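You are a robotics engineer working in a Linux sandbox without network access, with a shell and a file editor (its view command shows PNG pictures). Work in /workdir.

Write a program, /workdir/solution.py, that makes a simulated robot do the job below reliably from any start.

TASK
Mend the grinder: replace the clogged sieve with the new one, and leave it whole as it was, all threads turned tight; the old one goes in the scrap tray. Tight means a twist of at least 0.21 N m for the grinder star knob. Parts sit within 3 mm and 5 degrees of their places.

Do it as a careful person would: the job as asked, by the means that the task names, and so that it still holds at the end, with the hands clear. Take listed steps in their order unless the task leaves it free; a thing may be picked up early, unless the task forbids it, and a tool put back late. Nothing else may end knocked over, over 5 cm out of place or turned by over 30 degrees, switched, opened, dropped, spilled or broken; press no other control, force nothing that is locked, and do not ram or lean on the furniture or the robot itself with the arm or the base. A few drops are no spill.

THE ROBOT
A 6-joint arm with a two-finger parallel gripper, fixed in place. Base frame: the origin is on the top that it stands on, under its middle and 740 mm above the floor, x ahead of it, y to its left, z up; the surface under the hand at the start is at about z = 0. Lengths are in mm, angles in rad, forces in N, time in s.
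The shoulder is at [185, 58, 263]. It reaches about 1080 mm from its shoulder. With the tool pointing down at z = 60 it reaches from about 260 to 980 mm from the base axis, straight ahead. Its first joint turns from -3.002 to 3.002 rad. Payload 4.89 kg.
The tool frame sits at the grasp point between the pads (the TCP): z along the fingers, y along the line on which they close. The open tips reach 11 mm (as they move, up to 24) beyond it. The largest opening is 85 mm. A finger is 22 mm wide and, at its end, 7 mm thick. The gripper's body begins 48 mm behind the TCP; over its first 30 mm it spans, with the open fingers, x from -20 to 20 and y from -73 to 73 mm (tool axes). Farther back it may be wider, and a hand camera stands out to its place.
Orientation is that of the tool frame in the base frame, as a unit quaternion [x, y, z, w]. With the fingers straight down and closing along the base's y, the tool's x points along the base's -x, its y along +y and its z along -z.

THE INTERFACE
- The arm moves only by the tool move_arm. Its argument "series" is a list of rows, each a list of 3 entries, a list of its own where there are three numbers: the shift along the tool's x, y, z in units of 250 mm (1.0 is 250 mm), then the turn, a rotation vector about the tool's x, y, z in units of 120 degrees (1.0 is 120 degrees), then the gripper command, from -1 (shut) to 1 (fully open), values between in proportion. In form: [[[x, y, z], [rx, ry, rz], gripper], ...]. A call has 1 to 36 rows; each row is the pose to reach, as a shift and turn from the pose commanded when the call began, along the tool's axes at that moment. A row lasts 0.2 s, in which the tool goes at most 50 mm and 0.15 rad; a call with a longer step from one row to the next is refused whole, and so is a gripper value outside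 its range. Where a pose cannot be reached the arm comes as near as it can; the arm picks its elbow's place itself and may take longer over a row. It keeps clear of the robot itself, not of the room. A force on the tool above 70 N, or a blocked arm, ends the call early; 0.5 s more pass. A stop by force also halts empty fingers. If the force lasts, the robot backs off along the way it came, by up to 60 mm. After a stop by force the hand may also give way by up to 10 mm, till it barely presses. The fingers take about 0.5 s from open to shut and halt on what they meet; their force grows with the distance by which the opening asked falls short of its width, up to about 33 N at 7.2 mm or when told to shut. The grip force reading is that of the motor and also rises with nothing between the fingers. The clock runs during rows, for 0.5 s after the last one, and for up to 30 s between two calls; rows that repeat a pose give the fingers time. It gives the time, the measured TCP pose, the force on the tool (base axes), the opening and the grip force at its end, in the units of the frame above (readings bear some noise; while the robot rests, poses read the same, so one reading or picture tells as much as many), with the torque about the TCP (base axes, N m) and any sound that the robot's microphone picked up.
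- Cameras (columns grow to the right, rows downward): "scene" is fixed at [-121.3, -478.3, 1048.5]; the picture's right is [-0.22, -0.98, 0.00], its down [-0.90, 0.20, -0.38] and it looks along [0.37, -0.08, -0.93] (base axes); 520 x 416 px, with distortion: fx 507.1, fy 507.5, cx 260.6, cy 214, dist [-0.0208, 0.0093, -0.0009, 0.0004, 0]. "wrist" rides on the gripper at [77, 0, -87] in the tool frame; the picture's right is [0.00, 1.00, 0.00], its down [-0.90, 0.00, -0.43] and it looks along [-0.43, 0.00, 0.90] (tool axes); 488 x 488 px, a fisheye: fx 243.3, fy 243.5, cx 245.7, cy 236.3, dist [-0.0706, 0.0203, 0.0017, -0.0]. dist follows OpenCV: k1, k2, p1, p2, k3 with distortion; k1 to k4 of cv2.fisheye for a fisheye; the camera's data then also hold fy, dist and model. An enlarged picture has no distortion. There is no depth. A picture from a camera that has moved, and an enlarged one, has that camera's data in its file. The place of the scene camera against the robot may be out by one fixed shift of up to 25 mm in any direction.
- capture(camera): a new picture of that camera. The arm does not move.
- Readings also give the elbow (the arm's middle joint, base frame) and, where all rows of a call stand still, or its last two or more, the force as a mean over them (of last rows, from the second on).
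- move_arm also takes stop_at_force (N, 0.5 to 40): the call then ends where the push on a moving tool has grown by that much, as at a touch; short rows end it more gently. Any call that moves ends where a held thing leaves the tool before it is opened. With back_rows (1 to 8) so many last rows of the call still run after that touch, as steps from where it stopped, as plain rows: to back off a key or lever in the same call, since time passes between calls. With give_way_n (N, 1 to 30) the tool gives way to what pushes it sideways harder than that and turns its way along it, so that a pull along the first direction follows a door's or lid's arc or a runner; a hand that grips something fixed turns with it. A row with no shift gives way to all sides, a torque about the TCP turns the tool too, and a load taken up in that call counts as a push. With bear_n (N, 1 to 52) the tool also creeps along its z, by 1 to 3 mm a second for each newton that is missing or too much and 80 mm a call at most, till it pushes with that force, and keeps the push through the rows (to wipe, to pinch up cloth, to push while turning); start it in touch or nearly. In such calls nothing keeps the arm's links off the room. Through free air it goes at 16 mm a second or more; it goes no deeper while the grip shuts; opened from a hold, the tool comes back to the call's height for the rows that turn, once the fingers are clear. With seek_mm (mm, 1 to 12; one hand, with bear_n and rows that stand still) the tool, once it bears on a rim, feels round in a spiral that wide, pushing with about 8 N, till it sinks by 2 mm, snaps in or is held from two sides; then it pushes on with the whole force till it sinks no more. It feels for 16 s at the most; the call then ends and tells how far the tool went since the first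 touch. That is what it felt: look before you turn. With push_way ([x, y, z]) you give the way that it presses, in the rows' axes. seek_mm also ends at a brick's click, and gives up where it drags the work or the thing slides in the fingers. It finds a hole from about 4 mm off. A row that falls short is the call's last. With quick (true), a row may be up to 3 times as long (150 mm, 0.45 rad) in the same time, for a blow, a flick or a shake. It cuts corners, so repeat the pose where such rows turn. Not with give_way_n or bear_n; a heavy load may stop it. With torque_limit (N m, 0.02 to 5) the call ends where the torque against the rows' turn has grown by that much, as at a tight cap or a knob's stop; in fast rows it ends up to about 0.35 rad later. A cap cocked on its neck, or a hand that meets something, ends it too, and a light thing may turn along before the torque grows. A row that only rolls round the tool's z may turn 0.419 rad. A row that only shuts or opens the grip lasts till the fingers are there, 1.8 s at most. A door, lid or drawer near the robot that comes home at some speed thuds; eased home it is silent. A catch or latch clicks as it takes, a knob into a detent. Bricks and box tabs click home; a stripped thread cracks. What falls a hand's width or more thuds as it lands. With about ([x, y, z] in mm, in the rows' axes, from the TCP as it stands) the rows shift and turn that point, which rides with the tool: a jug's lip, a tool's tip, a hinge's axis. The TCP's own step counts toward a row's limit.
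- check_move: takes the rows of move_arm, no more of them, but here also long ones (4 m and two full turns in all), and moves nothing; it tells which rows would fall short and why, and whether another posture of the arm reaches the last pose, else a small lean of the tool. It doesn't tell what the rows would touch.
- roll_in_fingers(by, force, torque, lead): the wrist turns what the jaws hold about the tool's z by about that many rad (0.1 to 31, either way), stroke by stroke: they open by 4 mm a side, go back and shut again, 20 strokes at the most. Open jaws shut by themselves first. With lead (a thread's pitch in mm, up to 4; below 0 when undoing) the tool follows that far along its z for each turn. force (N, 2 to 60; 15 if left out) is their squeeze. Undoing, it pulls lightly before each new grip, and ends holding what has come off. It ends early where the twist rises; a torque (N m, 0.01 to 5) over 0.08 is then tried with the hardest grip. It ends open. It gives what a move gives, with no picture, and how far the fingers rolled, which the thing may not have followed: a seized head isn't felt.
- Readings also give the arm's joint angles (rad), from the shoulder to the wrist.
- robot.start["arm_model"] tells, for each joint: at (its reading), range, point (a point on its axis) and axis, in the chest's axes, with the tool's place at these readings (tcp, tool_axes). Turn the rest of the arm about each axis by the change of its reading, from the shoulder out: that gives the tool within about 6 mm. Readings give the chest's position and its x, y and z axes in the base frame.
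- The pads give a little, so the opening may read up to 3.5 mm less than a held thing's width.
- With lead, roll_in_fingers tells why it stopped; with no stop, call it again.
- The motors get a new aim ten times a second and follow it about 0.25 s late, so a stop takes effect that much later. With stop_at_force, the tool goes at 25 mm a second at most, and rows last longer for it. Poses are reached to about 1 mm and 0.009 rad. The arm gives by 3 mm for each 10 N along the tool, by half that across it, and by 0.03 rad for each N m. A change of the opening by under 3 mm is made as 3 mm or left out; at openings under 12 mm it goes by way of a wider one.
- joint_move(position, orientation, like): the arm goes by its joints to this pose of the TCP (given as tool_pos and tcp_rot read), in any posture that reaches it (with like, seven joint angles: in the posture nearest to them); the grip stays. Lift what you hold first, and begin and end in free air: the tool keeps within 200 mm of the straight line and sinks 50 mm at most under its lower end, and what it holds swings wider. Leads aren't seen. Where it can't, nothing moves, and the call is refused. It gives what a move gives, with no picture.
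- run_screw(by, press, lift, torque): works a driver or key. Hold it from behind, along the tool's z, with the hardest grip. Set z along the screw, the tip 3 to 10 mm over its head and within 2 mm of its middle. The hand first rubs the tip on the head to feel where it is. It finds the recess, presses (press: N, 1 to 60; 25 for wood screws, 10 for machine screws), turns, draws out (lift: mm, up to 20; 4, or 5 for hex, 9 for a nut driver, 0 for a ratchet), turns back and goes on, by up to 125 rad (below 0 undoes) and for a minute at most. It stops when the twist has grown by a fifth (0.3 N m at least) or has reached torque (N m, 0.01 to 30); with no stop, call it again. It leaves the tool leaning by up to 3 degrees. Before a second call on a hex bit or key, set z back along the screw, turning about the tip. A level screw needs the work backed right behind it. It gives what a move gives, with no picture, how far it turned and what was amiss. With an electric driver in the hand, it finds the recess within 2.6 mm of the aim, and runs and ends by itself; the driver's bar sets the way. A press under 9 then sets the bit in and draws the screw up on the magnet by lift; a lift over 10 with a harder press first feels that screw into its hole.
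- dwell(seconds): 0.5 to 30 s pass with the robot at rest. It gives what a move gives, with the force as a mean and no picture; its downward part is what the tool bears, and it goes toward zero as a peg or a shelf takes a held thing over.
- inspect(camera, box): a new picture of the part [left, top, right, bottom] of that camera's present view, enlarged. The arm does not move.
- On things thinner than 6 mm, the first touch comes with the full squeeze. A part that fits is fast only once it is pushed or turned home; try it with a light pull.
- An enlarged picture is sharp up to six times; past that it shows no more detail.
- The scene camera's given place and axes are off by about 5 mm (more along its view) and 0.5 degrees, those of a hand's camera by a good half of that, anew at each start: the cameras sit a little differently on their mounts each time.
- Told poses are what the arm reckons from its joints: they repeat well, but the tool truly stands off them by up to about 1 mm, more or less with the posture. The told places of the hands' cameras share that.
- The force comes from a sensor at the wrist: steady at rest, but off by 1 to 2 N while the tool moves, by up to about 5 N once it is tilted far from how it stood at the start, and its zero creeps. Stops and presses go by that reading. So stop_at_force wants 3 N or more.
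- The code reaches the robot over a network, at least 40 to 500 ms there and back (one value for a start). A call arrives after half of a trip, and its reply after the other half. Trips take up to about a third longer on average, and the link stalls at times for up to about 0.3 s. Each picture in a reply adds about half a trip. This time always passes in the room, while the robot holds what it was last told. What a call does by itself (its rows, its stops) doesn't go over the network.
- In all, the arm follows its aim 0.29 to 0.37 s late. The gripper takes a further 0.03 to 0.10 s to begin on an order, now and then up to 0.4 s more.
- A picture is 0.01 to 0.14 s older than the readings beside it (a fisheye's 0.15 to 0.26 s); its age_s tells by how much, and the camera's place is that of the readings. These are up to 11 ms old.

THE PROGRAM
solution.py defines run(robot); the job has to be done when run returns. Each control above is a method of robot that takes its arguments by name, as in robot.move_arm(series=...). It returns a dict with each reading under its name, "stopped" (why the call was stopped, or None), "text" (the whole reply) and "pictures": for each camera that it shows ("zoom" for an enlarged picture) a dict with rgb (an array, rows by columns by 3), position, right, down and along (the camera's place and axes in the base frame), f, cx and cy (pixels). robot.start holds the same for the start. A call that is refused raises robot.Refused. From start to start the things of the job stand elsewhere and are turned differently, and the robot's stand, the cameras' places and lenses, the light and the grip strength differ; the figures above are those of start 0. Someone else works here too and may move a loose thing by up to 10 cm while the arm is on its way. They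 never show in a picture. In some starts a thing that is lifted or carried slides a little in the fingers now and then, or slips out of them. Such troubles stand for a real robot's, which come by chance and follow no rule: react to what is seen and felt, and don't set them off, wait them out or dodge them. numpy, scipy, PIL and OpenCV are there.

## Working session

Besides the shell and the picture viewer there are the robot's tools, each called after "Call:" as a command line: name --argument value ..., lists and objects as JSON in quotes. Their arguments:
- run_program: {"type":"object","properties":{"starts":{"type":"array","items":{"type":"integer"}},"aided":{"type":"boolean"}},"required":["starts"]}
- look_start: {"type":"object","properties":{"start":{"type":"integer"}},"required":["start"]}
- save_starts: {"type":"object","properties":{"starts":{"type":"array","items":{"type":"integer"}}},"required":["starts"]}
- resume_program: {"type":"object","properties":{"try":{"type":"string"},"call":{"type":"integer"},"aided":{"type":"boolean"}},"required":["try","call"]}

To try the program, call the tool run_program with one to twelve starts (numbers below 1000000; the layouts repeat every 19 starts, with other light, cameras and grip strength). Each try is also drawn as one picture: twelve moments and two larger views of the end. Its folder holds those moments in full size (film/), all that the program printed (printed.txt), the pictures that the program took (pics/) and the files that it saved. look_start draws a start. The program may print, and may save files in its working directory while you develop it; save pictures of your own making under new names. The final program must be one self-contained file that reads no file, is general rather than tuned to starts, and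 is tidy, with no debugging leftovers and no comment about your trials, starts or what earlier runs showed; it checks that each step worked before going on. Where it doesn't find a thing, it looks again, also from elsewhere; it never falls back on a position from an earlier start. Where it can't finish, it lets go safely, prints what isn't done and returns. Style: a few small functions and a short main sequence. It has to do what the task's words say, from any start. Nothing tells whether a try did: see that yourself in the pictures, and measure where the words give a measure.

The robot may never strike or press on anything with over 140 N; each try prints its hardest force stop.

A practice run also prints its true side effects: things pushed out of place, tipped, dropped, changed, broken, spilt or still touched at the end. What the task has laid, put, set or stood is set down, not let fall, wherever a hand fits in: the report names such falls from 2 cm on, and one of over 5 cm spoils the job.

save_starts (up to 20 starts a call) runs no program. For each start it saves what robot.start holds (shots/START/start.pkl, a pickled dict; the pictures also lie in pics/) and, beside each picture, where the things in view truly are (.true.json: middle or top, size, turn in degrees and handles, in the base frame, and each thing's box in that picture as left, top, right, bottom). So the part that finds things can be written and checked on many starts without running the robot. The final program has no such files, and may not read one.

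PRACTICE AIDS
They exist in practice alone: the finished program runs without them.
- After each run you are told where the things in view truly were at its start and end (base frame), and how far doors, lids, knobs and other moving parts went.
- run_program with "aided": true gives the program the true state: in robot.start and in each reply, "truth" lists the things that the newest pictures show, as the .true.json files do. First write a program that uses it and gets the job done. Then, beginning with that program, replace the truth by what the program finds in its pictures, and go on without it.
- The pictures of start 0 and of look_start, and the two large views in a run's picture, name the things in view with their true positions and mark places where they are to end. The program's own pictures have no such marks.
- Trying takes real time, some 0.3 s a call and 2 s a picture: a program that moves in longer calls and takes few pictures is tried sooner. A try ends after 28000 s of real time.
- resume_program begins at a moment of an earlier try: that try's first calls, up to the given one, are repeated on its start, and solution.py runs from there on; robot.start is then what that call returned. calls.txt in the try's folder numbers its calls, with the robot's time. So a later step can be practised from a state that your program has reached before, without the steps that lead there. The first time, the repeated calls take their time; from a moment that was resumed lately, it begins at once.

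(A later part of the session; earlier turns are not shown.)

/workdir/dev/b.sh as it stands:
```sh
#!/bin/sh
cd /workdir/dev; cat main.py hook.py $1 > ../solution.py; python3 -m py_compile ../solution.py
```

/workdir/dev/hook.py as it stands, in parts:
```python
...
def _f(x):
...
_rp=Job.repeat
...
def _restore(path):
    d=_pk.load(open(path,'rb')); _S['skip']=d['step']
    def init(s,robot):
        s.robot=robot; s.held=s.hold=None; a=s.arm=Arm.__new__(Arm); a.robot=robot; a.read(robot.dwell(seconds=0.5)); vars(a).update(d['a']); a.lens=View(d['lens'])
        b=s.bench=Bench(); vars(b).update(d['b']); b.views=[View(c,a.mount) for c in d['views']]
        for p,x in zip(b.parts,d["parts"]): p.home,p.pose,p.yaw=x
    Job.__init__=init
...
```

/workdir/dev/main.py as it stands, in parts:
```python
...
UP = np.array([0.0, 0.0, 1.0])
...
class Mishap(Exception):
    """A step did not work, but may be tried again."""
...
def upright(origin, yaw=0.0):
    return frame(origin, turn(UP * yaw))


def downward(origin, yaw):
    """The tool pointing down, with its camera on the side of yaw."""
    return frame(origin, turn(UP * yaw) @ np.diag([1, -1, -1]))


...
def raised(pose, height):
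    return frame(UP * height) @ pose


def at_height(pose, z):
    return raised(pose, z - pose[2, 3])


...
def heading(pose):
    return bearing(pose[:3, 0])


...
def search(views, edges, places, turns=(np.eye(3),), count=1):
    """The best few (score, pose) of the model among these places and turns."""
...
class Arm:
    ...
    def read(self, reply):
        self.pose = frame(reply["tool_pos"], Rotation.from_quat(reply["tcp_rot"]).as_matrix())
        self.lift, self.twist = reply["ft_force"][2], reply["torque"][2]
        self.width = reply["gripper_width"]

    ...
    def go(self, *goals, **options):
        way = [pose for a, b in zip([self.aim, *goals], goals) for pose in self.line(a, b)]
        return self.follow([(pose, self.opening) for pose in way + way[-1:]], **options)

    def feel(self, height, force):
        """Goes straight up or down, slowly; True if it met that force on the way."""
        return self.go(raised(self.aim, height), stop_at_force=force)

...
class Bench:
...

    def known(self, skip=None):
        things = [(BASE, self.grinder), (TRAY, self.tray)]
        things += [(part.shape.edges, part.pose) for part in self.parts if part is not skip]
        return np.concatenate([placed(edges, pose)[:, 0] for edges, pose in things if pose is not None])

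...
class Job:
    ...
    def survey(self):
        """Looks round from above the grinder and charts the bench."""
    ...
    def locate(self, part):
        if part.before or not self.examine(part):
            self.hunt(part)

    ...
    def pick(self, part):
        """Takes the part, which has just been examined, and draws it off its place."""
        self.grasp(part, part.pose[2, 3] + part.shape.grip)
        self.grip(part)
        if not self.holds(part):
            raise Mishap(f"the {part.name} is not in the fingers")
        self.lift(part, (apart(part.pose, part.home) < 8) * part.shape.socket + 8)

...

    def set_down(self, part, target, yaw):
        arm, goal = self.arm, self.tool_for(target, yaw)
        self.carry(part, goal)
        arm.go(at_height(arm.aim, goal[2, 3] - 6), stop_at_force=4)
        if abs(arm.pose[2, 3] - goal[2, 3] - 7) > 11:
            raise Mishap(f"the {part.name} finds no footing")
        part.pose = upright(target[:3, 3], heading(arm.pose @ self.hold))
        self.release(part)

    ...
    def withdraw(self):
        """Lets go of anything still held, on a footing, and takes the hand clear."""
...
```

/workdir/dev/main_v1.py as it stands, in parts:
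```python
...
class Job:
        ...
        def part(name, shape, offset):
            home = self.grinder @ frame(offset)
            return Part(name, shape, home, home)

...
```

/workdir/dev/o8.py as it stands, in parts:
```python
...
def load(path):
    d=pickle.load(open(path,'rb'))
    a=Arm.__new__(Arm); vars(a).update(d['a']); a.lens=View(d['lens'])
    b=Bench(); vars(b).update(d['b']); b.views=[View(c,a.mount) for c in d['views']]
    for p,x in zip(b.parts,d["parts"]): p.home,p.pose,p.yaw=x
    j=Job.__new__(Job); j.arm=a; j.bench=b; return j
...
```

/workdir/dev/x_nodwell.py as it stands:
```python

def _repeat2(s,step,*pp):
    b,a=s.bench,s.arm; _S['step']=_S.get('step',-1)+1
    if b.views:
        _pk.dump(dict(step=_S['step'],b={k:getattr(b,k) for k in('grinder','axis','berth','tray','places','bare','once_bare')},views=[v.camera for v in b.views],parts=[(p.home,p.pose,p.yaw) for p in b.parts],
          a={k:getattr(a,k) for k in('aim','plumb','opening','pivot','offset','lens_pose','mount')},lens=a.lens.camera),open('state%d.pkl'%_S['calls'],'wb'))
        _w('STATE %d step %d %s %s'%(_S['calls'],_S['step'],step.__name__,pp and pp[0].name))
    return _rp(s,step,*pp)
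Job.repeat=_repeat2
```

Call:
run_program --starts '[196,197,198,199,200,201,202,203,204,205,206,207]' --aided false

```text
start 196: the program ran to its end; ended at 2039 s after 809 calls; force stops 0; side effects: none; picture: runs/051_start196/film.png
truly, at the start (base frame, mm): new sieve middle [234.0, -371.0, 17.0], turned -105.0 degrees; feed throat middle [540.0, -323.0, 124.0], turned -45.0 degrees; grinder cover middle [550.0, -312.0, 128.0], turned -45.0 degrees; grinder star knob middle [589.0, -274.0, 101.0], turned -45.0 degrees; grinder star knob middle [472.0, -305.0, 101.0], turned -45.0 degrees; grinder star knob middle [558.0, -391.0, 101.0], turned -45.0 degrees; scrap tray top [720.0, -510.0, 4.0], turned -45.0 degrees; leaflet middle [521.0, 44.0, 133.0], turned -45.0 degrees
truly, at the end (base frame, mm): feed throat middle [539.0, -323.0, 124.0], turned -45.0 degrees; grinder cover middle [550.0, -312.0, 128.0], turned -45.0 degrees; grinder star knob middle [589.0, -274.0, 100.0], turned -11.0 degrees; grinder star knob middle [472.0, -305.0, 100.0], turned 10.0 degrees; grinder star knob middle [558.0, -391.0, 100.0], turned 108.0 degrees; clogged sieve middle [721.0, -512.0, 21.0], turned -45.0 degrees; scrap tray top [720.0, -510.0, 4.0], turned -45.0 degrees; scrap tray middle [720.0, -510.0, 14.0], turned -45.0 degrees; leaflet middle [521.0, 44.0, 133.0], turned -45.0 degrees
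The grinder is mended.

start 197: the program ran to its end; ended at 2470 s after 1255 calls; force stops 0; side effects: none; picture: runs/051_start197/film.png
truly, at the start (base frame, mm): new sieve middle [385.0, -624.0, 17.0], turned 53.0 degrees; feed throat middle [203.0, -560.0, 124.0], turned -90.0 degrees; grinder cover middle [218.0, -560.0, 128.0], turned -90.0 degrees; grinder star knob middle [273.0, -560.0, 101.0], turned -90.0 degrees; grinder star knob middle [168.0, -499.0, 101.0], turned -90.0 degrees; grinder star knob middle [168.0, -621.0, 101.0], turned -90.0 degrees; scrap tray top [198.0, -820.0, 4.0], turned -90.0 degrees; leaflet middle [426.0, -275.0, 133.0], turned -89.0 degrees
truly, at the end (base frame, mm): feed throat middle [202.0, -561.0, 124.0], turned -90.0 degrees; grinder cover middle [218.0, -560.0, 128.0], turned -90.0 degrees; grinder star knob middle [273.0, -560.0, 100.0], turned -64.0 degrees; grinder star knob middle [168.0, -499.0, 100.0], turned 156.0 degrees; grinder star knob middle [168.0, -621.0, 100.0], turned 3.0 degrees; clogged sieve middle [197.0, -820.0, 21.0], turned -91.0 degrees; scrap tray top [198.0, -820.0, 4.0], turned -90.0 degrees; scrap tray middle [198.0, -820.0, 14.0], turned -90.0 degrees; leaflet middle [426.0, -275.0, 133.0], turned -89.0 degrees
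Trying again: stopped in row 14: the held thing left the tool; the commanded pose is now the measured one
Trying again: stopped in row 12: the held thing left the tool; the commanded pose is now the measured one
The grinder is mended.

start 198: the program ran to its end; ended at 1863 s after 795 calls; force stops 0; side effects: none; picture: runs/051_start198/film.png
truly, at the start (base frame, mm): new sieve middle [279.0, -405.0, 17.0], turned 109.0 degrees; feed throat middle [253.0, -610.0, 124.0], turned -90.0 degrees; grinder cover middle [268.0, -610.0, 128.0], turned -90.0 degrees; grinder star knob middle [323.0, -610.0, 101.0], turned -90.0 degrees; grinder star knob middle [218.0, -549.0, 101.0], turned -90.0 degrees; grinder star knob middle [218.0, -671.0, 101.0], turned -90.0 degrees; scrap tray top [248.0, -870.0, 4.0], turned -90.0 degrees; leaflet middle [542.0, -397.0, 133.0], turned -89.0 degrees
truly, at the end (base frame, mm): feed throat middle [254.0, -610.0, 124.0], turned -90.0 degrees; grinder cover middle [269.0, -610.0, 128.0], turned -90.0 degrees; grinder star knob middle [323.0, -610.0, 100.0], turned 76.0 degrees; grinder star knob middle [218.0, -549.0, 100.0], turned 70.0 degrees; grinder star knob middle [218.0, -671.0, 100.0], turned 87.0 degrees; clogged sieve middle [248.0, -871.0, 21.0], turned -90.0 degrees; scrap tray top [248.0, -870.0, 4.0], turned -90.0 degrees; scrap tray middle [248.0, -870.0, 14.0], turned -90.0 degrees; leaflet middle [542.0, -397.0, 133.0], turned -89.0 degrees
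The grinder is mended.

start 199: the program ran to its end; ended at 2305 s after 975 calls; force stops 0; side effects: none; picture: runs/051_start199/film.png
truly, at the start (base frame, mm): new sieve middle [441.0, -191.0, 17.0], turned 76.0 degrees; grinder cover middle [621.0, -242.0, 128.0], turned -45.0 degrees; grinder star knob middle [660.0, -203.0, 101.0], turned -45.0 degrees; grinder star knob middle [543.0, -234.0, 101.0], turned -45.0 degrees; grinder star knob middle [628.0, -320.0, 101.0], turned -45.0 degrees; scrap tray top [791.0, -440.0, 4.0], turned -45.0 degrees; leaflet middle [476.0, 104.0, 133.0], turned -45.0 degrees
truly, at the end (base frame, mm): feed throat middle [610.0, -252.0, 124.0], turned -45.0 degrees; grinder cover middle [621.0, -242.0, 128.0], turned -45.0 degrees; grinder star knob middle [660.0, -203.0, 100.0], turned 10.0 degrees; grinder star knob middle [543.0, -234.0, 100.0], turned 19.0 degrees; grinder star knob middle [628.0, -320.0, 100.0], turned -2.0 degrees; clogged sieve middle [790.0, -441.0, 21.0], turned -51.0 degrees; scrap tray top [791.0, -440.0, 4.0], turned -45.0 degrees; scrap tray middle [791.0, -440.0, 14.0], turned -45.0 degrees
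Trying again: the new sieve is askew in the fingers
The grinder is mended.

start 200: the program ran to its end; ended at 1833 s after 779 calls; force stops 0; side effects: none; picture: runs/051_start200/film.png
truly, at the start (base frame, mm): new sieve middle [307.0, -420.0, 17.0], turned -101.0 degrees; feed throat middle [253.0, -560.0, 124.0], turned -90.0 degrees; grinder cover middle [268.0, -560.0, 128.0], turned -90.0 degrees; grinder star knob middle [323.0, -560.0, 101.0], turned -90.0 degrees; grinder star knob middle [218.0, -499.0, 101.0], turned -90.0 degrees; grinder star knob middle [218.0, -621.0, 101.0], turned -90.0 degrees; scrap tray top [248.0, -820.0, 4.0], turned -90.0 degrees
truly, at the end (base frame, mm): feed throat middle [253.0, -561.0, 124.0], turned -90.0 degrees; grinder cover middle [268.0, -561.0, 128.0], turned -90.0 degrees; grinder star knob middle [323.0, -560.0, 100.0], turned 38.0 degrees; grinder star knob middle [218.0, -499.0, 100.0], turned -19.0 degrees; grinder star knob middle [218.0, -621.0, 100.0], turned -31.0 degrees; clogged sieve middle [247.0, -820.0, 21.0], turned -90.0 degrees; scrap tray top [248.0, -820.0, 4.0], turned -90.0 degrees; scrap tray middle [248.0, -820.0, 14.0], turned -90.0 degrees; leaflet middle [501.0, -293.0, 133.0], turned -96.0 degrees
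The grinder is mended.

start 201: the program ran to its end; ended at 510 s after 230 calls; force stops 0; side effects: none; picture: runs/051_start201/film.png
truly, at the start (base frame, mm): new sieve middle [394.0, -642.0, 17.0], turned 118.0 degrees; feed throat middle [203.0, -560.0, 124.0], turned -90.0 degrees; grinder cover middle [218.0, -560.0, 128.0], turned -90.0 degrees; grinder star knob middle [273.0, -560.0, 101.0], turned -90.0 degrees; grinder star knob middle [168.0, -499.0, 101.0], turned -90.0 degrees; grinder star knob middle [168.0, -621.0, 101.0], turned -90.0 degrees; scrap tray top [198.0, -820.0, 4.0], turned -90.0 degrees; leaflet middle [430.0, -226.0, 133.0], turned -78.0 degrees
truly, at the end (base frame, mm): new sieve middle [394.0, -642.0, 17.0], turned 118.0 degrees; feed throat middle [203.0, -560.0, 124.0], turned -90.0 degrees; grinder cover middle [218.0, -560.0, 128.0], turned -90.0 degrees; grinder star knob middle [271.0, -420.0, 11.0], turned 85.0 degrees; grinder star knob middle [203.0, -390.0, 11.0], turned 6.0 degrees; grinder star knob middle [168.0, -621.0, 101.0], turned -90.0 degrees; scrap tray top [198.0, -820.0, 4.0], turned -90.0 degrees; scrap tray middle [198.0, -820.0, 14.0], turned -90.0 degrees
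Trying again: the star knob 2 finds no footing
Trying again: the star knob 2 finds no footing
Trying again: the star knob 2 finds no footing
Trying again: the star knob 2 finds no footing
Trying again: the star knob 2 finds no footing
Stopped because the star knob 2 finds no footing. Not done: take off the star knob 2; take off the star knob 3; take off the cover; take off the feed throat; scrap the clogged sieve; fit the new sieve; fit the feed throat; fit the cover; fasten the star knob 1; fasten the star knob 2; fasten the star knob 3

start 202: the program ran to its end; ended at 1811 s after 762 calls; force stops 0; side effects: none; picture: runs/051_start202/film.png
truly, at the start (base frame, mm): new sieve middle [424.0, -346.0, 17.0], turned 0.0 degrees; grinder cover middle [550.0, -242.0, 128.0], turned -45.0 degrees; grinder star knob middle [589.0, -203.0, 101.0], turned -45.0 degrees; grinder star knob middle [472.0, -234.0, 101.0], turned -45.0 degrees; grinder star knob middle [558.0, -320.0, 101.0], turned -45.0 degrees; scrap tray top [720.0, -440.0, 4.0], turned -45.0 degrees; leaflet middle [401.0, 119.0, 133.0], turned -39.0 degrees
truly, at the end (base frame, mm): feed throat middle [539.0, -252.0, 124.0], turned -45.0 degrees; grinder cover middle [550.0, -242.0, 128.0], turned -45.0 degrees; grinder star knob middle [589.0, -203.0, 100.0], turned -54.0 degrees; grinder star knob middle [472.0, -234.0, 100.0], turned -69.0 degrees; grinder star knob middle [558.0, -320.0, 100.0], turned 72.0 degrees; clogged sieve middle [721.0, -439.0, 21.0], turned -45.0 degrees; scrap tray top [720.0, -440.0, 4.0], turned -45.0 degrees; scrap tray middle [720.0, -440.0, 14.0], turned -45.0 degrees
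The grinder is mended.

start 203: the program ran to its end; ended at 2195 s after 851 calls; force stops 0; side effects: none; picture: runs/051_start203/film.png
truly, at the start (base frame, mm): new sieve middle [438.0, -609.0, 17.0], turned -25.0 degrees; grinder cover middle [218.0, -560.0, 128.0], turned -90.0 degrees; grinder star knob middle [273.0, -560.0, 101.0], turned -90.0 degrees; grinder star knob middle [168.0, -499.0, 101.0], turned -90.0 degrees; grinder star knob middle [168.0, -621.0, 101.0], turned -90.0 degrees; scrap tray top [198.0, -820.0, 4.0], turned -90.0 degrees; leaflet middle [341.0, -244.0, 133.0], turned -102.0 degrees
truly, at the end (base frame, mm): feed throat middle [203.0, -560.0, 124.0], turned -90.0 degrees; grinder cover middle [218.0, -560.0, 128.0], turned -90.0 degrees; grinder star knob middle [273.0, -560.0, 100.0], turned -48.0 degrees; grinder star knob middle [168.0, -499.0, 100.0], turned -30.0 degrees; grinder star knob middle [168.0, -621.0, 100.0], turned 32.0 degrees; clogged sieve middle [197.0, -821.0, 21.0], turned -89.0 degrees; scrap tray top [198.0, -820.0, 4.0], turned -90.0 degrees; scrap tray middle [198.0, -820.0, 14.0], turned -90.0 degrees; leaflet middle [341.0, -244.0, 133.0], turned -102.0 degrees
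The grinder is mended.

start 204: the program ran to its end; ended at 1954 s after 760 calls; force stops 0; side effects: none; picture: runs/051_start204/film.png
truly, at the start (base frame, mm): new sieve middle [506.0, -494.0, 17.0], turned 96.0 degrees; feed throat middle [540.0, -252.0, 124.0], turned -45.0 degrees; grinder cover middle [550.0, -242.0, 128.0], turned -45.0 degrees; grinder star knob middle [589.0, -203.0, 101.0], turned -45.0 degrees; grinder star knob middle [472.0, -234.0, 101.0], turned -45.0 degrees; grinder star knob middle [558.0, -320.0, 101.0], turned -45.0 degrees; scrap tray top [720.0, -440.0, 4.0], turned -45.0 degrees; leaflet middle [512.0, 117.0, 133.0], turned -39.0 degrees; scrap tray middle [720.0, -440.0, 14.0], turned -45.0 degrees
truly, at the end (base frame, mm): feed throat middle [541.0, -252.0, 124.0], turned -45.0 degrees; grinder cover middle [551.0, -242.0, 128.0], turned -45.0 degrees; grinder star knob middle [589.0, -203.0, 100.0], turned -28.0 degrees; grinder star knob middle [472.0, -234.0, 100.0], turned -28.0 degrees; grinder star knob middle [558.0, -320.0, 100.0], turned 62.0 degrees; clogged sieve middle [718.0, -440.0, 21.0], turned -50.0 degrees; scrap tray top [721.0, -440.0, 4.0], turned -45.0 degrees; scrap tray middle [721.0, -440.0, 14.0], turned -45.0 degrees; leaflet middle [512.0, 117.0, 133.0], turned -39.0 degrees
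The grinder is mended.

start 205: the program ran to its end; ended at 1888 s after 802 calls; force stops 0; side effects: none; picture: runs/051_start205/film.png
truly, at the start (base frame, mm): new sieve middle [809.0, -212.0, 17.0], turned -12.0 degrees; feed throat middle [590.0, -253.0, 124.0], turned -180.0 degrees; grinder cover middle [590.0, -268.0, 128.0], turned -180.0 degrees; grinder star knob middle [590.0, -323.0, 101.0], turned -180.0 degrees; grinder star knob middle [651.0, -218.0, 101.0], turned -180.0 degrees; grinder star knob middle [529.0, -218.0, 101.0], turned -180.0 degrees; scrap tray top [330.0, -248.0, 4.0], turned -180.0 degrees
truly, at the end (base frame, mm): feed throat middle [590.0, -253.0, 124.0], turned -180.0 degrees; grinder cover middle [590.0, -268.0, 128.0], turned -180.0 degrees; grinder star knob middle [590.0, -323.0, 100.0], turned -103.0 degrees; grinder star knob middle [651.0, -218.0, 100.0], turned -143.0 degrees; grinder star knob middle [529.0, -218.0, 100.0], turned -115.0 degrees; clogged sieve middle [330.0, -248.0, 21.0], turned -180.0 degrees; scrap tray top [330.0, -248.0, 4.0], turned -180.0 degrees; scrap tray middle [330.0, -248.0, 14.0], turned -180.0 degrees
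The grinder is mended.

start 206: the program ran to its end; ended at 2060 s after 887 calls; force stops 0; side effects: none; picture: runs/051_start206/film.png
truly, at the start (base frame, mm): new sieve middle [398.0, -606.0, 17.0], turned 155.0 degrees; feed throat middle [203.0, -560.0, 124.0], turned -90.0 degrees; grinder cover middle [218.0, -560.0, 128.0], turned -90.0 degrees; grinder star knob middle [273.0, -560.0, 101.0], turned -90.0 degrees; grinder star knob middle [168.0, -499.0, 101.0], turned -90.0 degrees; grinder star knob middle [168.0, -621.0, 101.0], turned -90.0 degrees; scrap tray top [198.0, -820.0, 4.0], turned -90.0 degrees; leaflet middle [365.0, -243.0, 133.0], turned -75.0 degrees; test strip box middle [528.0, 320.0, 50.0], turned -83.0 degrees
truly, at the end (base frame, mm): feed throat middle [203.0, -560.0, 124.0], turned -90.0 degrees; grinder cover middle [218.0, -560.0, 128.0], turned -90.0 degrees; grinder star knob middle [273.0, -560.0, 100.0], turned -69.0 degrees; grinder star knob middle [168.0, -499.0, 100.0], turned -105.0 degrees; grinder star knob middle [168.0, -621.0, 100.0], turned -67.0 degrees; clogged sieve middle [198.0, -821.0, 21.0], turned -90.0 degrees; scrap tray top [198.0, -820.0, 4.0], turned -90.0 degrees; scrap tray middle [198.0, -820.0, 14.0], turned -90.0 degrees; leaflet middle [365.0, -243.0, 133.0], turned -75.0 degrees
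Trying again: the star knob 3 is not in the fingers
The grinder is mended.

start 207: the program ran to its end; ended at 1938 s after 792 calls; force stops 0; side effects: none; picture: runs/051_start207/film.png
truly, at the start (base frame, mm): new sieve middle [839.0, -120.0, 17.0], turned 130.0 degrees; grinder cover middle [590.0, -268.0, 128.0], turned -180.0 degrees; grinder star knob middle [590.0, -323.0, 101.0], turned -180.0 degrees; grinder star knob middle [651.0, -218.0, 101.0], turned -180.0 degrees; grinder star knob middle [529.0, -218.0, 101.0], turned -180.0 degrees; scrap tray top [330.0, -248.0, 4.0], turned -180.0 degrees; scrap tray middle [330.0, -248.0, 14.0], turned -180.0 degrees
truly, at the end (base frame, mm): feed throat middle [590.0, -253.0, 124.0], turned -179.0 degrees; grinder cover middle [590.0, -268.0, 128.0], turned 180.0 degrees; grinder star knob middle [590.0, -323.0, 100.0], turned -180.0 degrees; grinder star knob middle [651.0, -218.0, 100.0], turned 177.0 degrees; grinder star knob middle [529.0, -218.0, 100.0], turned 30.0 degrees; clogged sieve middle [331.0, -248.0, 21.0], turned 179.0 degrees; scrap tray top [330.0, -248.0, 4.0], turned 180.0 degrees; scrap tray middle [330.0, -248.0, 14.0], turned 180.0 degrees
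The grinder is mended.
```

```bash
cd /workdir/runs/051_start201; tail -60 calls.txt | tr '\n' ';'; echo; ls pics | grep png | tr '\n' ' '; cd /workdir; sh dev/b.sh x_nodwell.py
```

```text
171 424.9 s move_arm;172 426.4 s move_arm;173 427.4 s move_arm;174 429.7 s move_arm;175 430.8 s move_arm;176 430.9 s capture;177 432.0 s move_arm;178 436.1 s move_arm;179 437.2 s move_arm;180 437.2 s capture;181 438.4 s move_arm;182 442.5 s move_arm;183 443.5 s move_arm;184 443.6 s capture;185 443.9 s check_move;186 444.0 s check_move;187 444.1 s check_move;188 445.2 s move_arm;189 451.5 s move_arm;190 452.8 s move_arm;191 452.9 s inspect;192 454.6 s move_arm;193 456.0 s move_arm;194 458.7 s move_arm;195 459.9 s move_arm;196 461.4 s move_arm;197 468.3 s move_arm;198 470.1 s move_arm;199 471.2 s move_arm;200 471.4 s check_move;201 471.5 s check_move;202 473.0 s move_arm;203 474.9 s move_arm;204 476.0 s move_arm;205 476.2 s check_move;206 476.3 s check_move;207 477.8 s move_arm;208 479.6 s move_arm;209 480.7 s move_arm;210 480.9 s check_move;211 481.0 s check_move;212 482.5 s move_arm;213 484.4 s move_arm;214 485.5 s move_arm;215 485.7 s check_move;216 485.8 s check_move;217 487.3 s move_arm;218 489.0 s move_arm;219 490.1 s move_arm;220 490.2 s check_move;221 490.3 s check_move;222 491.9 s move_arm;223 493.8 s move_arm;224 494.8 s move_arm;225 496.1 s move_arm;226 496.1 s check_move;227 505.4 s move_arm;228 506.9 s move_arm;229 508.6 s move_arm;230 509.7 s move_arm;
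000_scene.png 000_wrist.png 001_scene.png 007_wrist.png 013_wrist.png 018_zoom.png 022_zoom.png 027_zoom.png 032_zoom.png 037_zoom.png 042_zoom.png 049_wrist.png 055_wrist.png 060_wrist.png 066_zoom.png 071_zoom.png 078_zoom.png 117_wrist.png 121_wrist.png 126_wrist.png 141_zoom.png 168_zoom.png 173_zoom.png 213_wrist.png 217_wrist.png 221_wrist.png 229_zoom.png 
```

View /workdir/runs/051_start201/film.png

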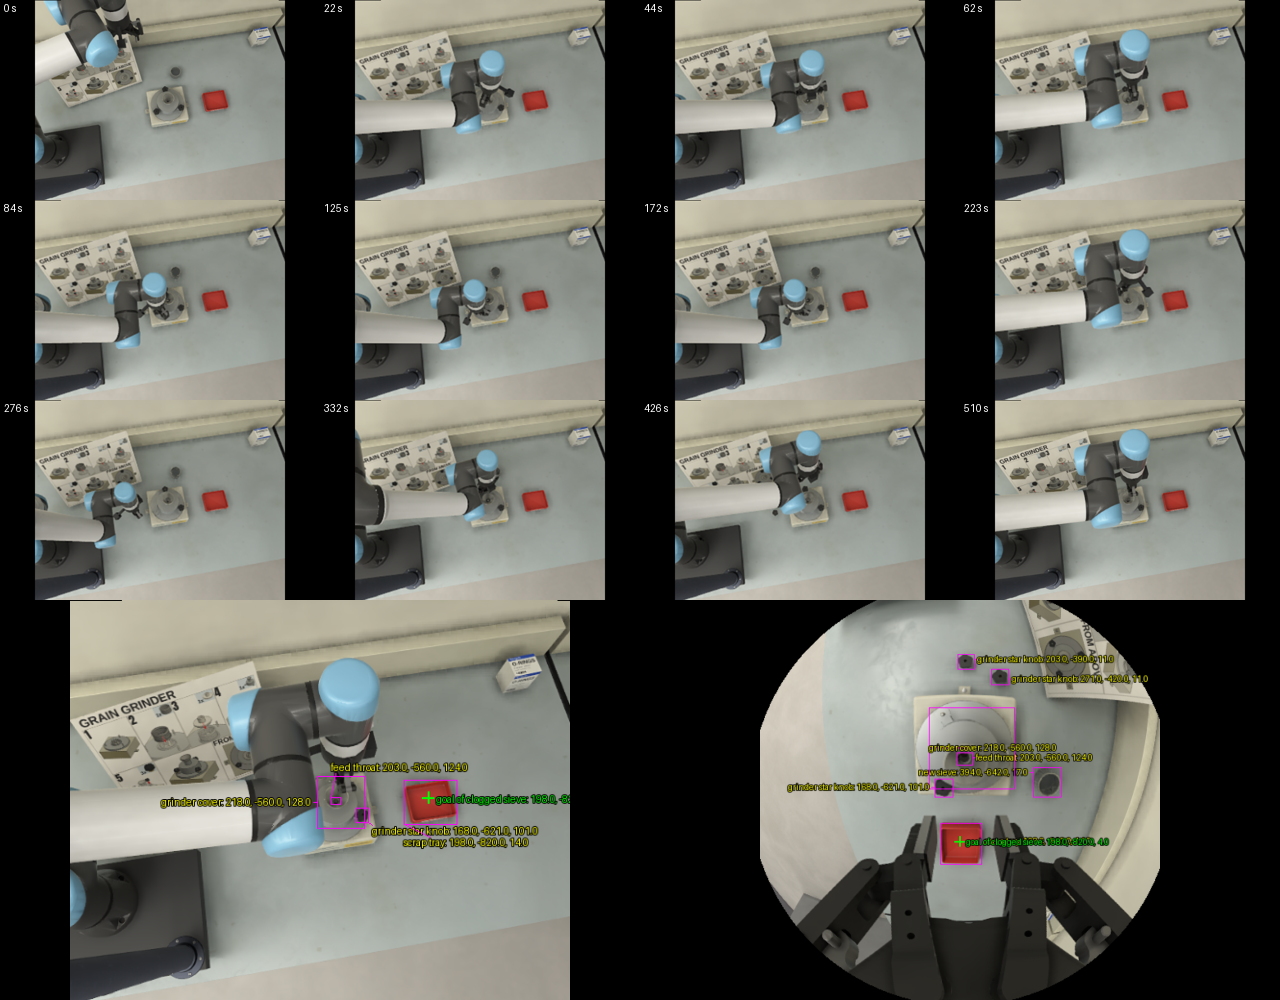

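```bash
cd /workdir; cat > solution.py <<'EOF'
def run(robot):
    s = robot.start
    print({k: s.get(k) for k in ("clock", "tool_pos", "ft_force", "gripper_width", "stopped")})
    print([(t["name"], t.get("centre")) for t in s.get("truth") or [] if "knob" in t["name"]])
EOF
```

```text
(no output)
```

Call:
resume_program --try "051_start201" --call 198

```text
start 201: the program ran to its end; ended at 470 s after 0 calls; force stops 0; side effects: gm knob1 is still touched; picture: runs/052_start201/film.png
truly, at the start (base frame, mm): new sieve middle [394.0, -642.0, 17.0], turned 118.0 degrees; feed throat middle [203.0, -560.0, 124.0], turned -90.0 degrees; grinder cover middle [218.0, -560.0, 128.0], turned -90.0 degrees; grinder star knob middle [273.0, -560.0, 101.0], turned -90.0 degrees; grinder star knob middle [168.0, -499.0, 101.0], turned -90.0 degrees; grinder star knob middle [168.0, -621.0, 101.0], turned -90.0 degrees; scrap tray top [198.0, -820.0, 4.0], turned -90.0 degrees; leaflet middle [430.0, -226.0, 133.0], turned -78.0 degrees
truly, at the end (base frame, mm): new sieve middle [394.0, -642.0, 17.0], turned 118.0 degrees; feed throat middle [203.0, -560.0, 124.0], turned -90.0 degrees; grinder cover middle [218.0, -560.0, 128.0], turned -90.0 degrees; grinder star knob middle [272.0, -420.0, 12.0], turned 85.0 degrees; grinder star knob middle [203.0, -390.0, 11.0], turned 6.0 degrees; grinder star knob middle [168.0, -621.0, 101.0], turned -90.0 degrees; scrap tray top [198.0, -820.0, 4.0], turned -90.0 degrees; leaflet middle [430.0, -226.0, 133.0], turned -78.0 degrees; scrap tray middle [198.0, -820.0, 14.0], turned -90.0 degrees
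{'clock': 470.1, 'tool_pos': [271.8, -421.0, 23.9], 'ft_force': [0.0, 0.6, 0.2], 'gripper_width': 29.2, 'stopped': "stopped in row 2: the force on the tool changed by as much as was asked; the commanded pose now lies on the row's line, as far along as the tool got"}
[]
```

Call:
resume_program --try "051_start201" --call 195

```text
start 201: the program ran to its end; ended at 460 s after 0 calls; force stops 0; side effects: gm knob1 is still touched; picture: runs/053_start201/film.png
truly, at the start (base frame, mm): new sieve middle [394.0, -642.0, 17.0], turned 118.0 degrees; feed throat middle [203.0, -560.0, 124.0], turned -90.0 degrees; grinder cover middle [218.0, -560.0, 128.0], turned -90.0 degrees; grinder star knob middle [273.0, -560.0, 101.0], turned -90.0 degrees; grinder star knob middle [168.0, -499.0, 101.0], turned -90.0 degrees; grinder star knob middle [168.0, -621.0, 101.0], turned -90.0 degrees; scrap tray top [198.0, -820.0, 4.0], turned -90.0 degrees; leaflet middle [430.0, -226.0, 133.0], turned -78.0 degrees
truly, at the end (base frame, mm): new sieve middle [394.0, -642.0, 17.0], turned 118.0 degrees; feed throat middle [203.0, -560.0, 124.0], turned -90.0 degrees; grinder cover middle [218.0, -560.0, 128.0], turned -90.0 degrees; grinder star knob middle [273.0, -560.0, 107.0], turned 0.0 degrees; grinder star knob middle [203.0, -390.0, 11.0], turned 6.0 degrees; grinder star knob middle [168.0, -621.0, 101.0], turned -90.0 degrees; scrap tray top [198.0, -820.0, 4.0], turned -90.0 degrees; scrap tray middle [198.0, -820.0, 14.0], turned -90.0 degrees; leaflet middle [430.0, -226.0, 133.0], turned -78.0 degrees
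{'clock': 459.9, 'tool_pos': [272.2, -560.6, 126.5], 'ft_force': [0.1, 0.6, 0.1], 'gripper_width': 29.5, 'stopped': None}
[]
```

```bash
cd /workdir; cp dev/main.py solution.py; cd runs/051_start201; python3 - <<'EOF'
import glob, cv2, numpy as np, json
fs=['pics/%s_zoom.png'%n for n in ('078','141','168','173','229')]
T=[]
for f in fs:
    im=cv2.resize(cv2.imread(f),(260,260),interpolation=cv2.INTER_AREA)
    j=json.load(open(f.replace('.png','.json')))
    cv2.putText(im,f.split('/')[1].split('_')[0]+' %d %d %d'%tuple(j['position']),(2,12),0,0.4,(0,255,255),1)
    T.append(im)
cv2.imwrite('/workdir/dev/a.png',np.hstack(T))
EOF
```

```text
(no output)
```

View /workdir/dev/a.png

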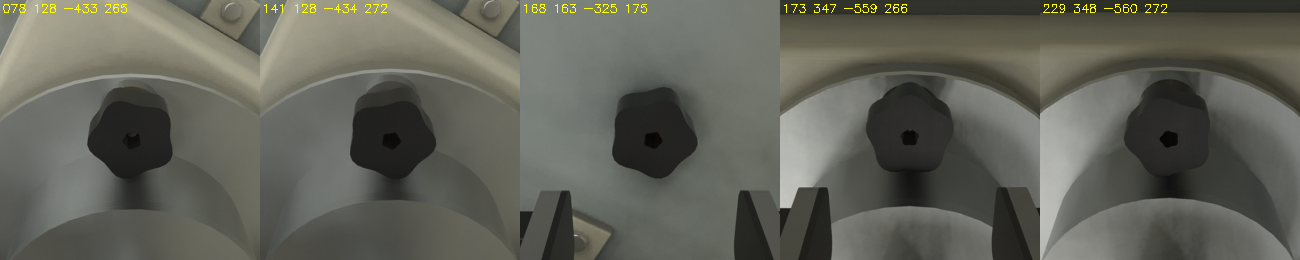

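```bash
cd /workdir; python3 - <<'EOF'
import glob,re,collections
import numpy as np
R=collections.defaultdict(list)
for f in sorted(glob.glob('runs/04[1-8]_start*/log.txt')):
    L=open(f).read().split('\n')
    name=None
    for l in L:
        m=re.search(r'> set_down\s+([a-z ]+?)( \d)?@',l)
        if m: name=m.group(1); goal=None
        m=re.search(r'> carry .*?> <([-\d.]+) ([-\d.]+) ([-\d.]+) ',l)
        if m and name: goal=float(m.group(3))
        m=re.search(r"'stop_at_force': 4\} p\[.*?, .*?, (.*?)\] F\[.*?, .*?, (.*?)\]",l)
        if m and name and goal:
            R[name].append((float(m.group(1))-goal,float(m.group(2)),'stopped' in l,f[5:17])); name=None
for n,v in R.items():
    d=np.array([x[0] for x in v]); F=np.array([x[1] for x in v])
    print(n,len(v),'dz',np.percentile(d,[0,5,50,95,100]).round(1),'F',np.percentile(F,[0,50,100]).round(1),'not stopped',sum(not x[2] for x in v), [ (round(x[0],1),x[3]) for x in sorted(v)[:3]])
EOF
```

```text
star knob 149 dz [-1.8  0.2  0.7  1.1  1.3] F [-0.1  1.   3.4] not stopped 0 [(-1.8, '046_start176'), (-0.2, '041_start142'), (0.0, '046_start173')]
cover 50 dz [-0.8 -0.6 -0.1  2.   4. ] F [-3.6 -2.1 -0.5] not stopped 0 [(-0.8, '042_start154'), (-0.7, '046_start175'), (-0.6, '045_start170')]
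feed throat 50 dz [-0.3 -0.1  0.4  1.1  3.5] F [-0.3  1.1  2.9] not stopped 0 [(-0.3, '046_start177'), (-0.1, '041_start138'), (-0.1, '042_start153')]
clogged sieve 51 dz [-28.3  -0.5   0.    0.6   0.9] F [-1.1  1.   3.2] not stopped 0 [(-28.3, '042_start155'), (-0.6, '042_start153'), (-0.5, '042_start148')]
```

```bash
cd /workdir; python3 - <<'EOF'
p='dev/main.py'
s=open(p).read()
def e(a,b):
    global s
    assert s.count(a)==1,a
    s=s.replace(a,b)
e('''        arm.go(at_height(arm.aim, goal[2, 3] - 6), stop_at_force=4)
        if abs(arm.pose[2, 3] - goal[2, 3] - 7) > 11:
            raise Mishap(f"the {part.name} finds no footing")
''','''        touched = arm.go(at_height(arm.aim, goal[2, 3] - 6), stop_at_force=4) or arm.feel(-8, 4)
        if not touched or arm.pose[2, 3] > goal[2, 3] + 18:
            self.bench.shun(target)
            raise Mishap(f"the {part.name} finds no footing")
''')
e('''    def known(self, skip=None):
''','''    def shun(self, pose):
        """Takes this place for cluttered till the next survey."""
        self.bare = self.bare & (np.linalg.norm(self.places - pose[:3, 3], axis=2) > 20)

    def known(self, skip=None):
''')
open(p,'w').write(s)
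EOF
grep -n -B3 -A12 "set_down  clogged" runs/042_start155/log.txt | grep -v check | cut -c1-200 | head -30; grep -n "pose\[2, 3\] - goal\|pose\[2, 3\] > goal" dev/main.py
```

```text
289-  991.7   > grip  clogged sieve@<203.5 -508.6 82.6 y-90.1 l0.0>
290-  993.8    #421 move  p[203.6, -508.5, 118.2] F[-0.6, 0.0, 3.2] T0.01 w58.0  
291-  996.3   #422 move {'stop_at_force': 20} p[203.4, -508.1, 151.1] F[-0.4, -0.1, -0.8] T-0.01 w58.0  
292:  996.3  > set_down  clogged sieve@<203.5 -508.6 82.6 y-90.1 l0.0> <198.3 -769.8 4.0 y90.0 l0.0> 3.14
293-  996.3   > carry  clogged sieve@<203.5 -508.6 82.6 y-90.1 l0.0> <198.5 -769.7 39.6 y-180.0 l0.5>
294-  998.5    #423 move  p[202.3, -577.1, 158.9] F[-0.8, -0.1, -0.1] T0.00 w0.0 stopped in row 7: the held thing left the tool; the commande 
295-  998.5   ! carry Mishap: stopped in row 7: the held thing left the tool; the commanded pose is now the measured one
296-  998.5  ! set_down Mishap: stopped in row 7: the held thing left the tool; the commanded pose is now the measured one
297-  998.5 ! scrap Mishap: stopped in row 7: the held thing left the tool; the commanded pose is now the measured one
298-  998.5 > recover 
299-  998.5  > let_go 
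300- 1000.0   #424 move  p[202.2, -577.4, 159.0] F[-0.6, 0.5, -0.1] T0.00 w8.0  
301- 1003.4  #426 move {'stop_at_force': 20} p[202.2, -576.8, 208.4] F[-0.5, 0.1, 0.1] T-0.02 w8.0  
302- 1005.1  #427 move  p[202.2, -576.8, 208.3] F[-0.2, 0.2, 0.1] T-0.02 w84.8  
303- 1005.1 > scrap  clogged sieve@<202.2 -577.0 88.8 y-90.0 l0.0>
304- 1005.1  > survey 
--
376- 1236.5   > grip  clogged sieve@<3.1 -687.7 0.4 y-17.3 l0.0>
377- 1238.7    #567 move  p[2.6, -687.6, 35.6] F[-0.4, 0.0, 0.3] T-0.01 w57.6  
378- 1240.2   #568 move {'stop_at_force': 20} p[3.0, -687.3, 43.0] F[-0.3, 0.3, -1.1] T-0.02 w57.6  
379: 1240.2  > set_down  clogged sieve@<3.1 -687.7 0.4 y-17.3 l0.0> <197.3 -768.8 4.0 y90.0 l0.0> 3.14
380- 1240.2   > carry  clogged sieve@<3.1 -687.7 0.4 y-17.3 l0.0> <196.9 -768.7 39.2 y-180.0 l0.4>
381- 1247.2   #570 move {'stop_at_force': 4} p[196.6, -769.6, 39.7] F[-0.2, -0.4, 1.0] T0.02 w57.6 stopped in row 2: the force on the tool changed by as much a 
382- 1247.2   > release  clogged sieve@<197.3 -768.8 4.0 y-17.3 l0.0>
383- 1248.7    #571 move  p[196.6, -769.5, 39.6] F[-0.4, 0.4, 0.4] T0.01 w69.6  
384- 1251.0    #572 move {'stop_at_force': 10} p[196.5, -769.1, 69.6] F[-0.6, 0.3, -0.8] T-0.01 w69.6  
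385- 1251.0  > survey 
386- 1254.4   #574 move  p[196.6, -769.5, 235.4] F[-0.3, 0.1, -0.5] T-0.02 w85.2  
387- 1284.1  > examine  clogged sieve@<197.3 -768.8 4.0 y-17.3 l0.0>
388- 1289.4   = search [v72] -> [[0.91 <196.5 -768.8 4.0 y-17.3 l0.0>]] (0s)
1016:        if not touched or arm.pose[2, 3] > goal[2, 3] + 18:
1035:        if arm.pose[2, 3] - goal[2, 3] > 2.5:
1038:        if arm.pose[2, 3] - goal[2, 3] > 2.5:
```

```bash
cd /workdir; python3 - <<'EOF'
p='dev/main.py'
s=open(p).read()
def e(a,b):
    global s
    assert s.count(a)==1,a
    s=s.replace(a,b)
e('''    def set_down(self, part, target, yaw):
''','''    def set_down(self, part, target, yaw):
        """Lowers the held part till it touches; too early a touch means clutter there or a part that hangs low."""
''')
e('''        touched = arm.go(at_height(arm.aim, goal[2, 3] - 6), stop_at_force=4) or arm.feel(-8, 4)
        if not touched or arm.pose[2, 3] > goal[2, 3] + 18:
            self.bench.shun(target)
''','''        touched = arm.go(at_height(arm.aim, goal[2, 3] - 6), stop_at_force=4) or arm.feel(15 - arm.pose[2, 3], 4)
        early = arm.pose[2, 3] - goal[2, 3]
        if not touched or early > 18:
            self.hold = raised(self.hold, max(early, 0))
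            self.bench.shun(target)
''')
open(p,'w').write(s)
EOF
awk 'length>120' dev/main.py; sh dev/b.sh x_nodwell.py
```

```text
(no output)
```

Call:
run_program --starts '[201]' --aided false

```text
start 201: the program ran to its end; ended at 2177 s after 1035 calls; force stops 0; side effects: none; picture: runs/054_start201/film.png
truly, at the start (base frame, mm): new sieve middle [394.0, -642.0, 17.0], turned 118.0 degrees; feed throat middle [203.0, -560.0, 124.0], turned -90.0 degrees; grinder cover middle [218.0, -560.0, 128.0], turned -90.0 degrees; grinder star knob middle [273.0, -560.0, 101.0], turned -90.0 degrees; grinder star knob middle [168.0, -499.0, 101.0], turned -90.0 degrees; grinder star knob middle [168.0, -621.0, 101.0], turned -90.0 degrees; scrap tray top [198.0, -820.0, 4.0], turned -90.0 degrees; leaflet middle [430.0, -226.0, 133.0], turned -78.0 degrees
truly, at the end (base frame, mm): feed throat middle [203.0, -560.0, 124.0], turned -97.0 degrees; grinder cover middle [218.0, -561.0, 128.0], turned -90.0 degrees; grinder star knob middle [273.0, -560.0, 100.0], turned -7.0 degrees; grinder star knob middle [168.0, -499.0, 100.0], turned -55.0 degrees; grinder star knob middle [168.0, -621.0, 100.0], turned 43.0 degrees; clogged sieve middle [198.0, -821.0, 21.0], turned -90.0 degrees; scrap tray top [198.0, -820.0, 4.0], turned -90.0 degrees; scrap tray middle [198.0, -820.0, 14.0], turned -90.0 degrees
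805 #362 carry stopped in row 22: the held thing left the tool; the command
Trying again: stopped in row 22: the held thing left the tool; the commanded pose is now the measured one
1018 #494 carry stopped in row 8: the held thing left the tool; the commande
Trying again: stopped in row 8: the held thing left the tool; the commanded pose is now the measured one
1179 #599 carry stopped in row 7: the held thing left the tool; the commande
Trying again: stopped in row 7: the held thing left the tool; the commanded pose is now the measured one
1651 #841 pick the star knob 2 is not in the fingers
Trying again: the star knob 2 is not in the fingers
The grinder is mended.
end 2176.9 calls 1035 real 818
```

```bash
cd /workdir; grep STATE runs/054_start201/log.txt | head -4; grep -A22 "STATE.*take_off star knob 2" runs/054_start201/log.txt >/dev/null; grep -E "set_down|> grip|> carry" runs/054_start201/log.txt | head -6 | cut -c1-170
cat > dev/x_r201.py <<'EOF'

_restore('/workdir/runs/054_start201/state%s.pkl' % [l.split()[2] for l in open('/workdir/runs/054_start201/log.txt') if 'STATE' in l and 'take_off star knob 3' in l][0])
def _run(robot):
    job=Job(robot); arm,b=job.arm,job.bench; k=b.knobs[1]
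    arm.aim=arm.plumb=downward(arm.pose[:3,3],heading(arm.pose)); arm.opening=0
    job.held,job.hold=k,np.linalg.inv(arm.pose)@upright(arm.pose[:3,3]-UP*30,0); k.pose=k.home
    first=[upright([*arm.pose[:2,3],0])]
    def step(k):
        if first: job.set_down(k,first.pop(),heading(arm.aim))
        job.locate(k)
    _rp(job,step,k)
    print('first test done',_f(k.pose))
    job.pick(k); first.append(upright([*b.knobs[0].pose[:2,3],0]))
    _rp(job,step,k)
    print('second test done',_f(k.pose))
    job.withdraw()
EOF
sh dev/b.sh x_r201.py
```

```text
   78.3 STATE 59 step 2 take_off star knob 1
  273.6 STATE 133 step 3 take_off star knob 2
  477.1 STATE 205 step 4 take_off star knob 3
  689.2 STATE 271 step 5 take_off cover
  257.3   > grip  star knob 1@<167.0 -499.4 96.8 y-65.9 l0.0>
  260.0  > set_down  star knob 1@<167.0 -499.4 96.8 y-65.9 l0.0> <202.2 -390.4 0.0 y-90.2 l0.0> 2.09
  260.0   > carry  star knob 1@<167.0 -499.4 96.8 y-65.9 l0.0> <202.7 -389.7 29.8 y119.8 l0.1>
  460.4   > grip  star knob 2@<272.5 -560.8 97.0 y-68.8 l0.0>
  463.1  > set_down  star knob 2@<272.5 -560.8 97.0 y-68.8 l0.0> <412.2 -570.4 0.0 y-90.2 l0.0> 0.70
  463.1   > carry  star knob 2@<272.5 -560.8 97.0 y-68.8 l0.0> <411.8 -570.4 29.3 y39.8 l0.3>
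```

Call:
resume_program --try "051_start201" --call 197

```text
start 201: the program ran to its end; ended at 1795 s after 485 calls; force stops 0; side effects: none; picture: runs/055_start201/film.png
truly, at the start (base frame, mm): new sieve middle [394.0, -642.0, 17.0], turned 118.0 degrees; feed throat middle [203.0, -560.0, 124.0], turned -90.0 degrees; grinder cover middle [218.0, -560.0, 128.0], turned -90.0 degrees; grinder star knob middle [273.0, -560.0, 101.0], turned -90.0 degrees; grinder star knob middle [168.0, -499.0, 101.0], turned -90.0 degrees; grinder star knob middle [168.0, -621.0, 101.0], turned -90.0 degrees; scrap tray top [198.0, -820.0, 4.0], turned -90.0 degrees; leaflet middle [430.0, -226.0, 133.0], turned -78.0 degrees
truly, at the end (base frame, mm): new sieve middle [394.0, -642.0, 17.0], turned 118.0 degrees; feed throat middle [203.0, -560.0, 124.0], turned -90.0 degrees; grinder cover middle [218.0, -560.0, 128.0], turned -90.0 degrees; grinder star knob middle [202.0, -390.0, 32.0], turned 85.0 degrees; grinder star knob middle [203.0, -390.0, 11.0], turned 6.0 degrees; grinder star knob middle [168.0, -621.0, 101.0], turned -90.0 degrees; scrap tray top [198.0, -820.0, 4.0], turned -90.0 degrees; scrap tray middle [198.0, -820.0, 14.0], turned -90.0 degrees
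first test done <271.1 -420.7 0.7 y30.6 l0.0>
494 #20 carry stopped in row 12: the held thing left the tool; the command
Trying again: stopped in row 12: the held thing left the tool; the commanded pose is now the measured one
second test done <352.0 -380.2 7.8 y-73.8 l77.8>
end 1795.0 calls 485 real 823
```

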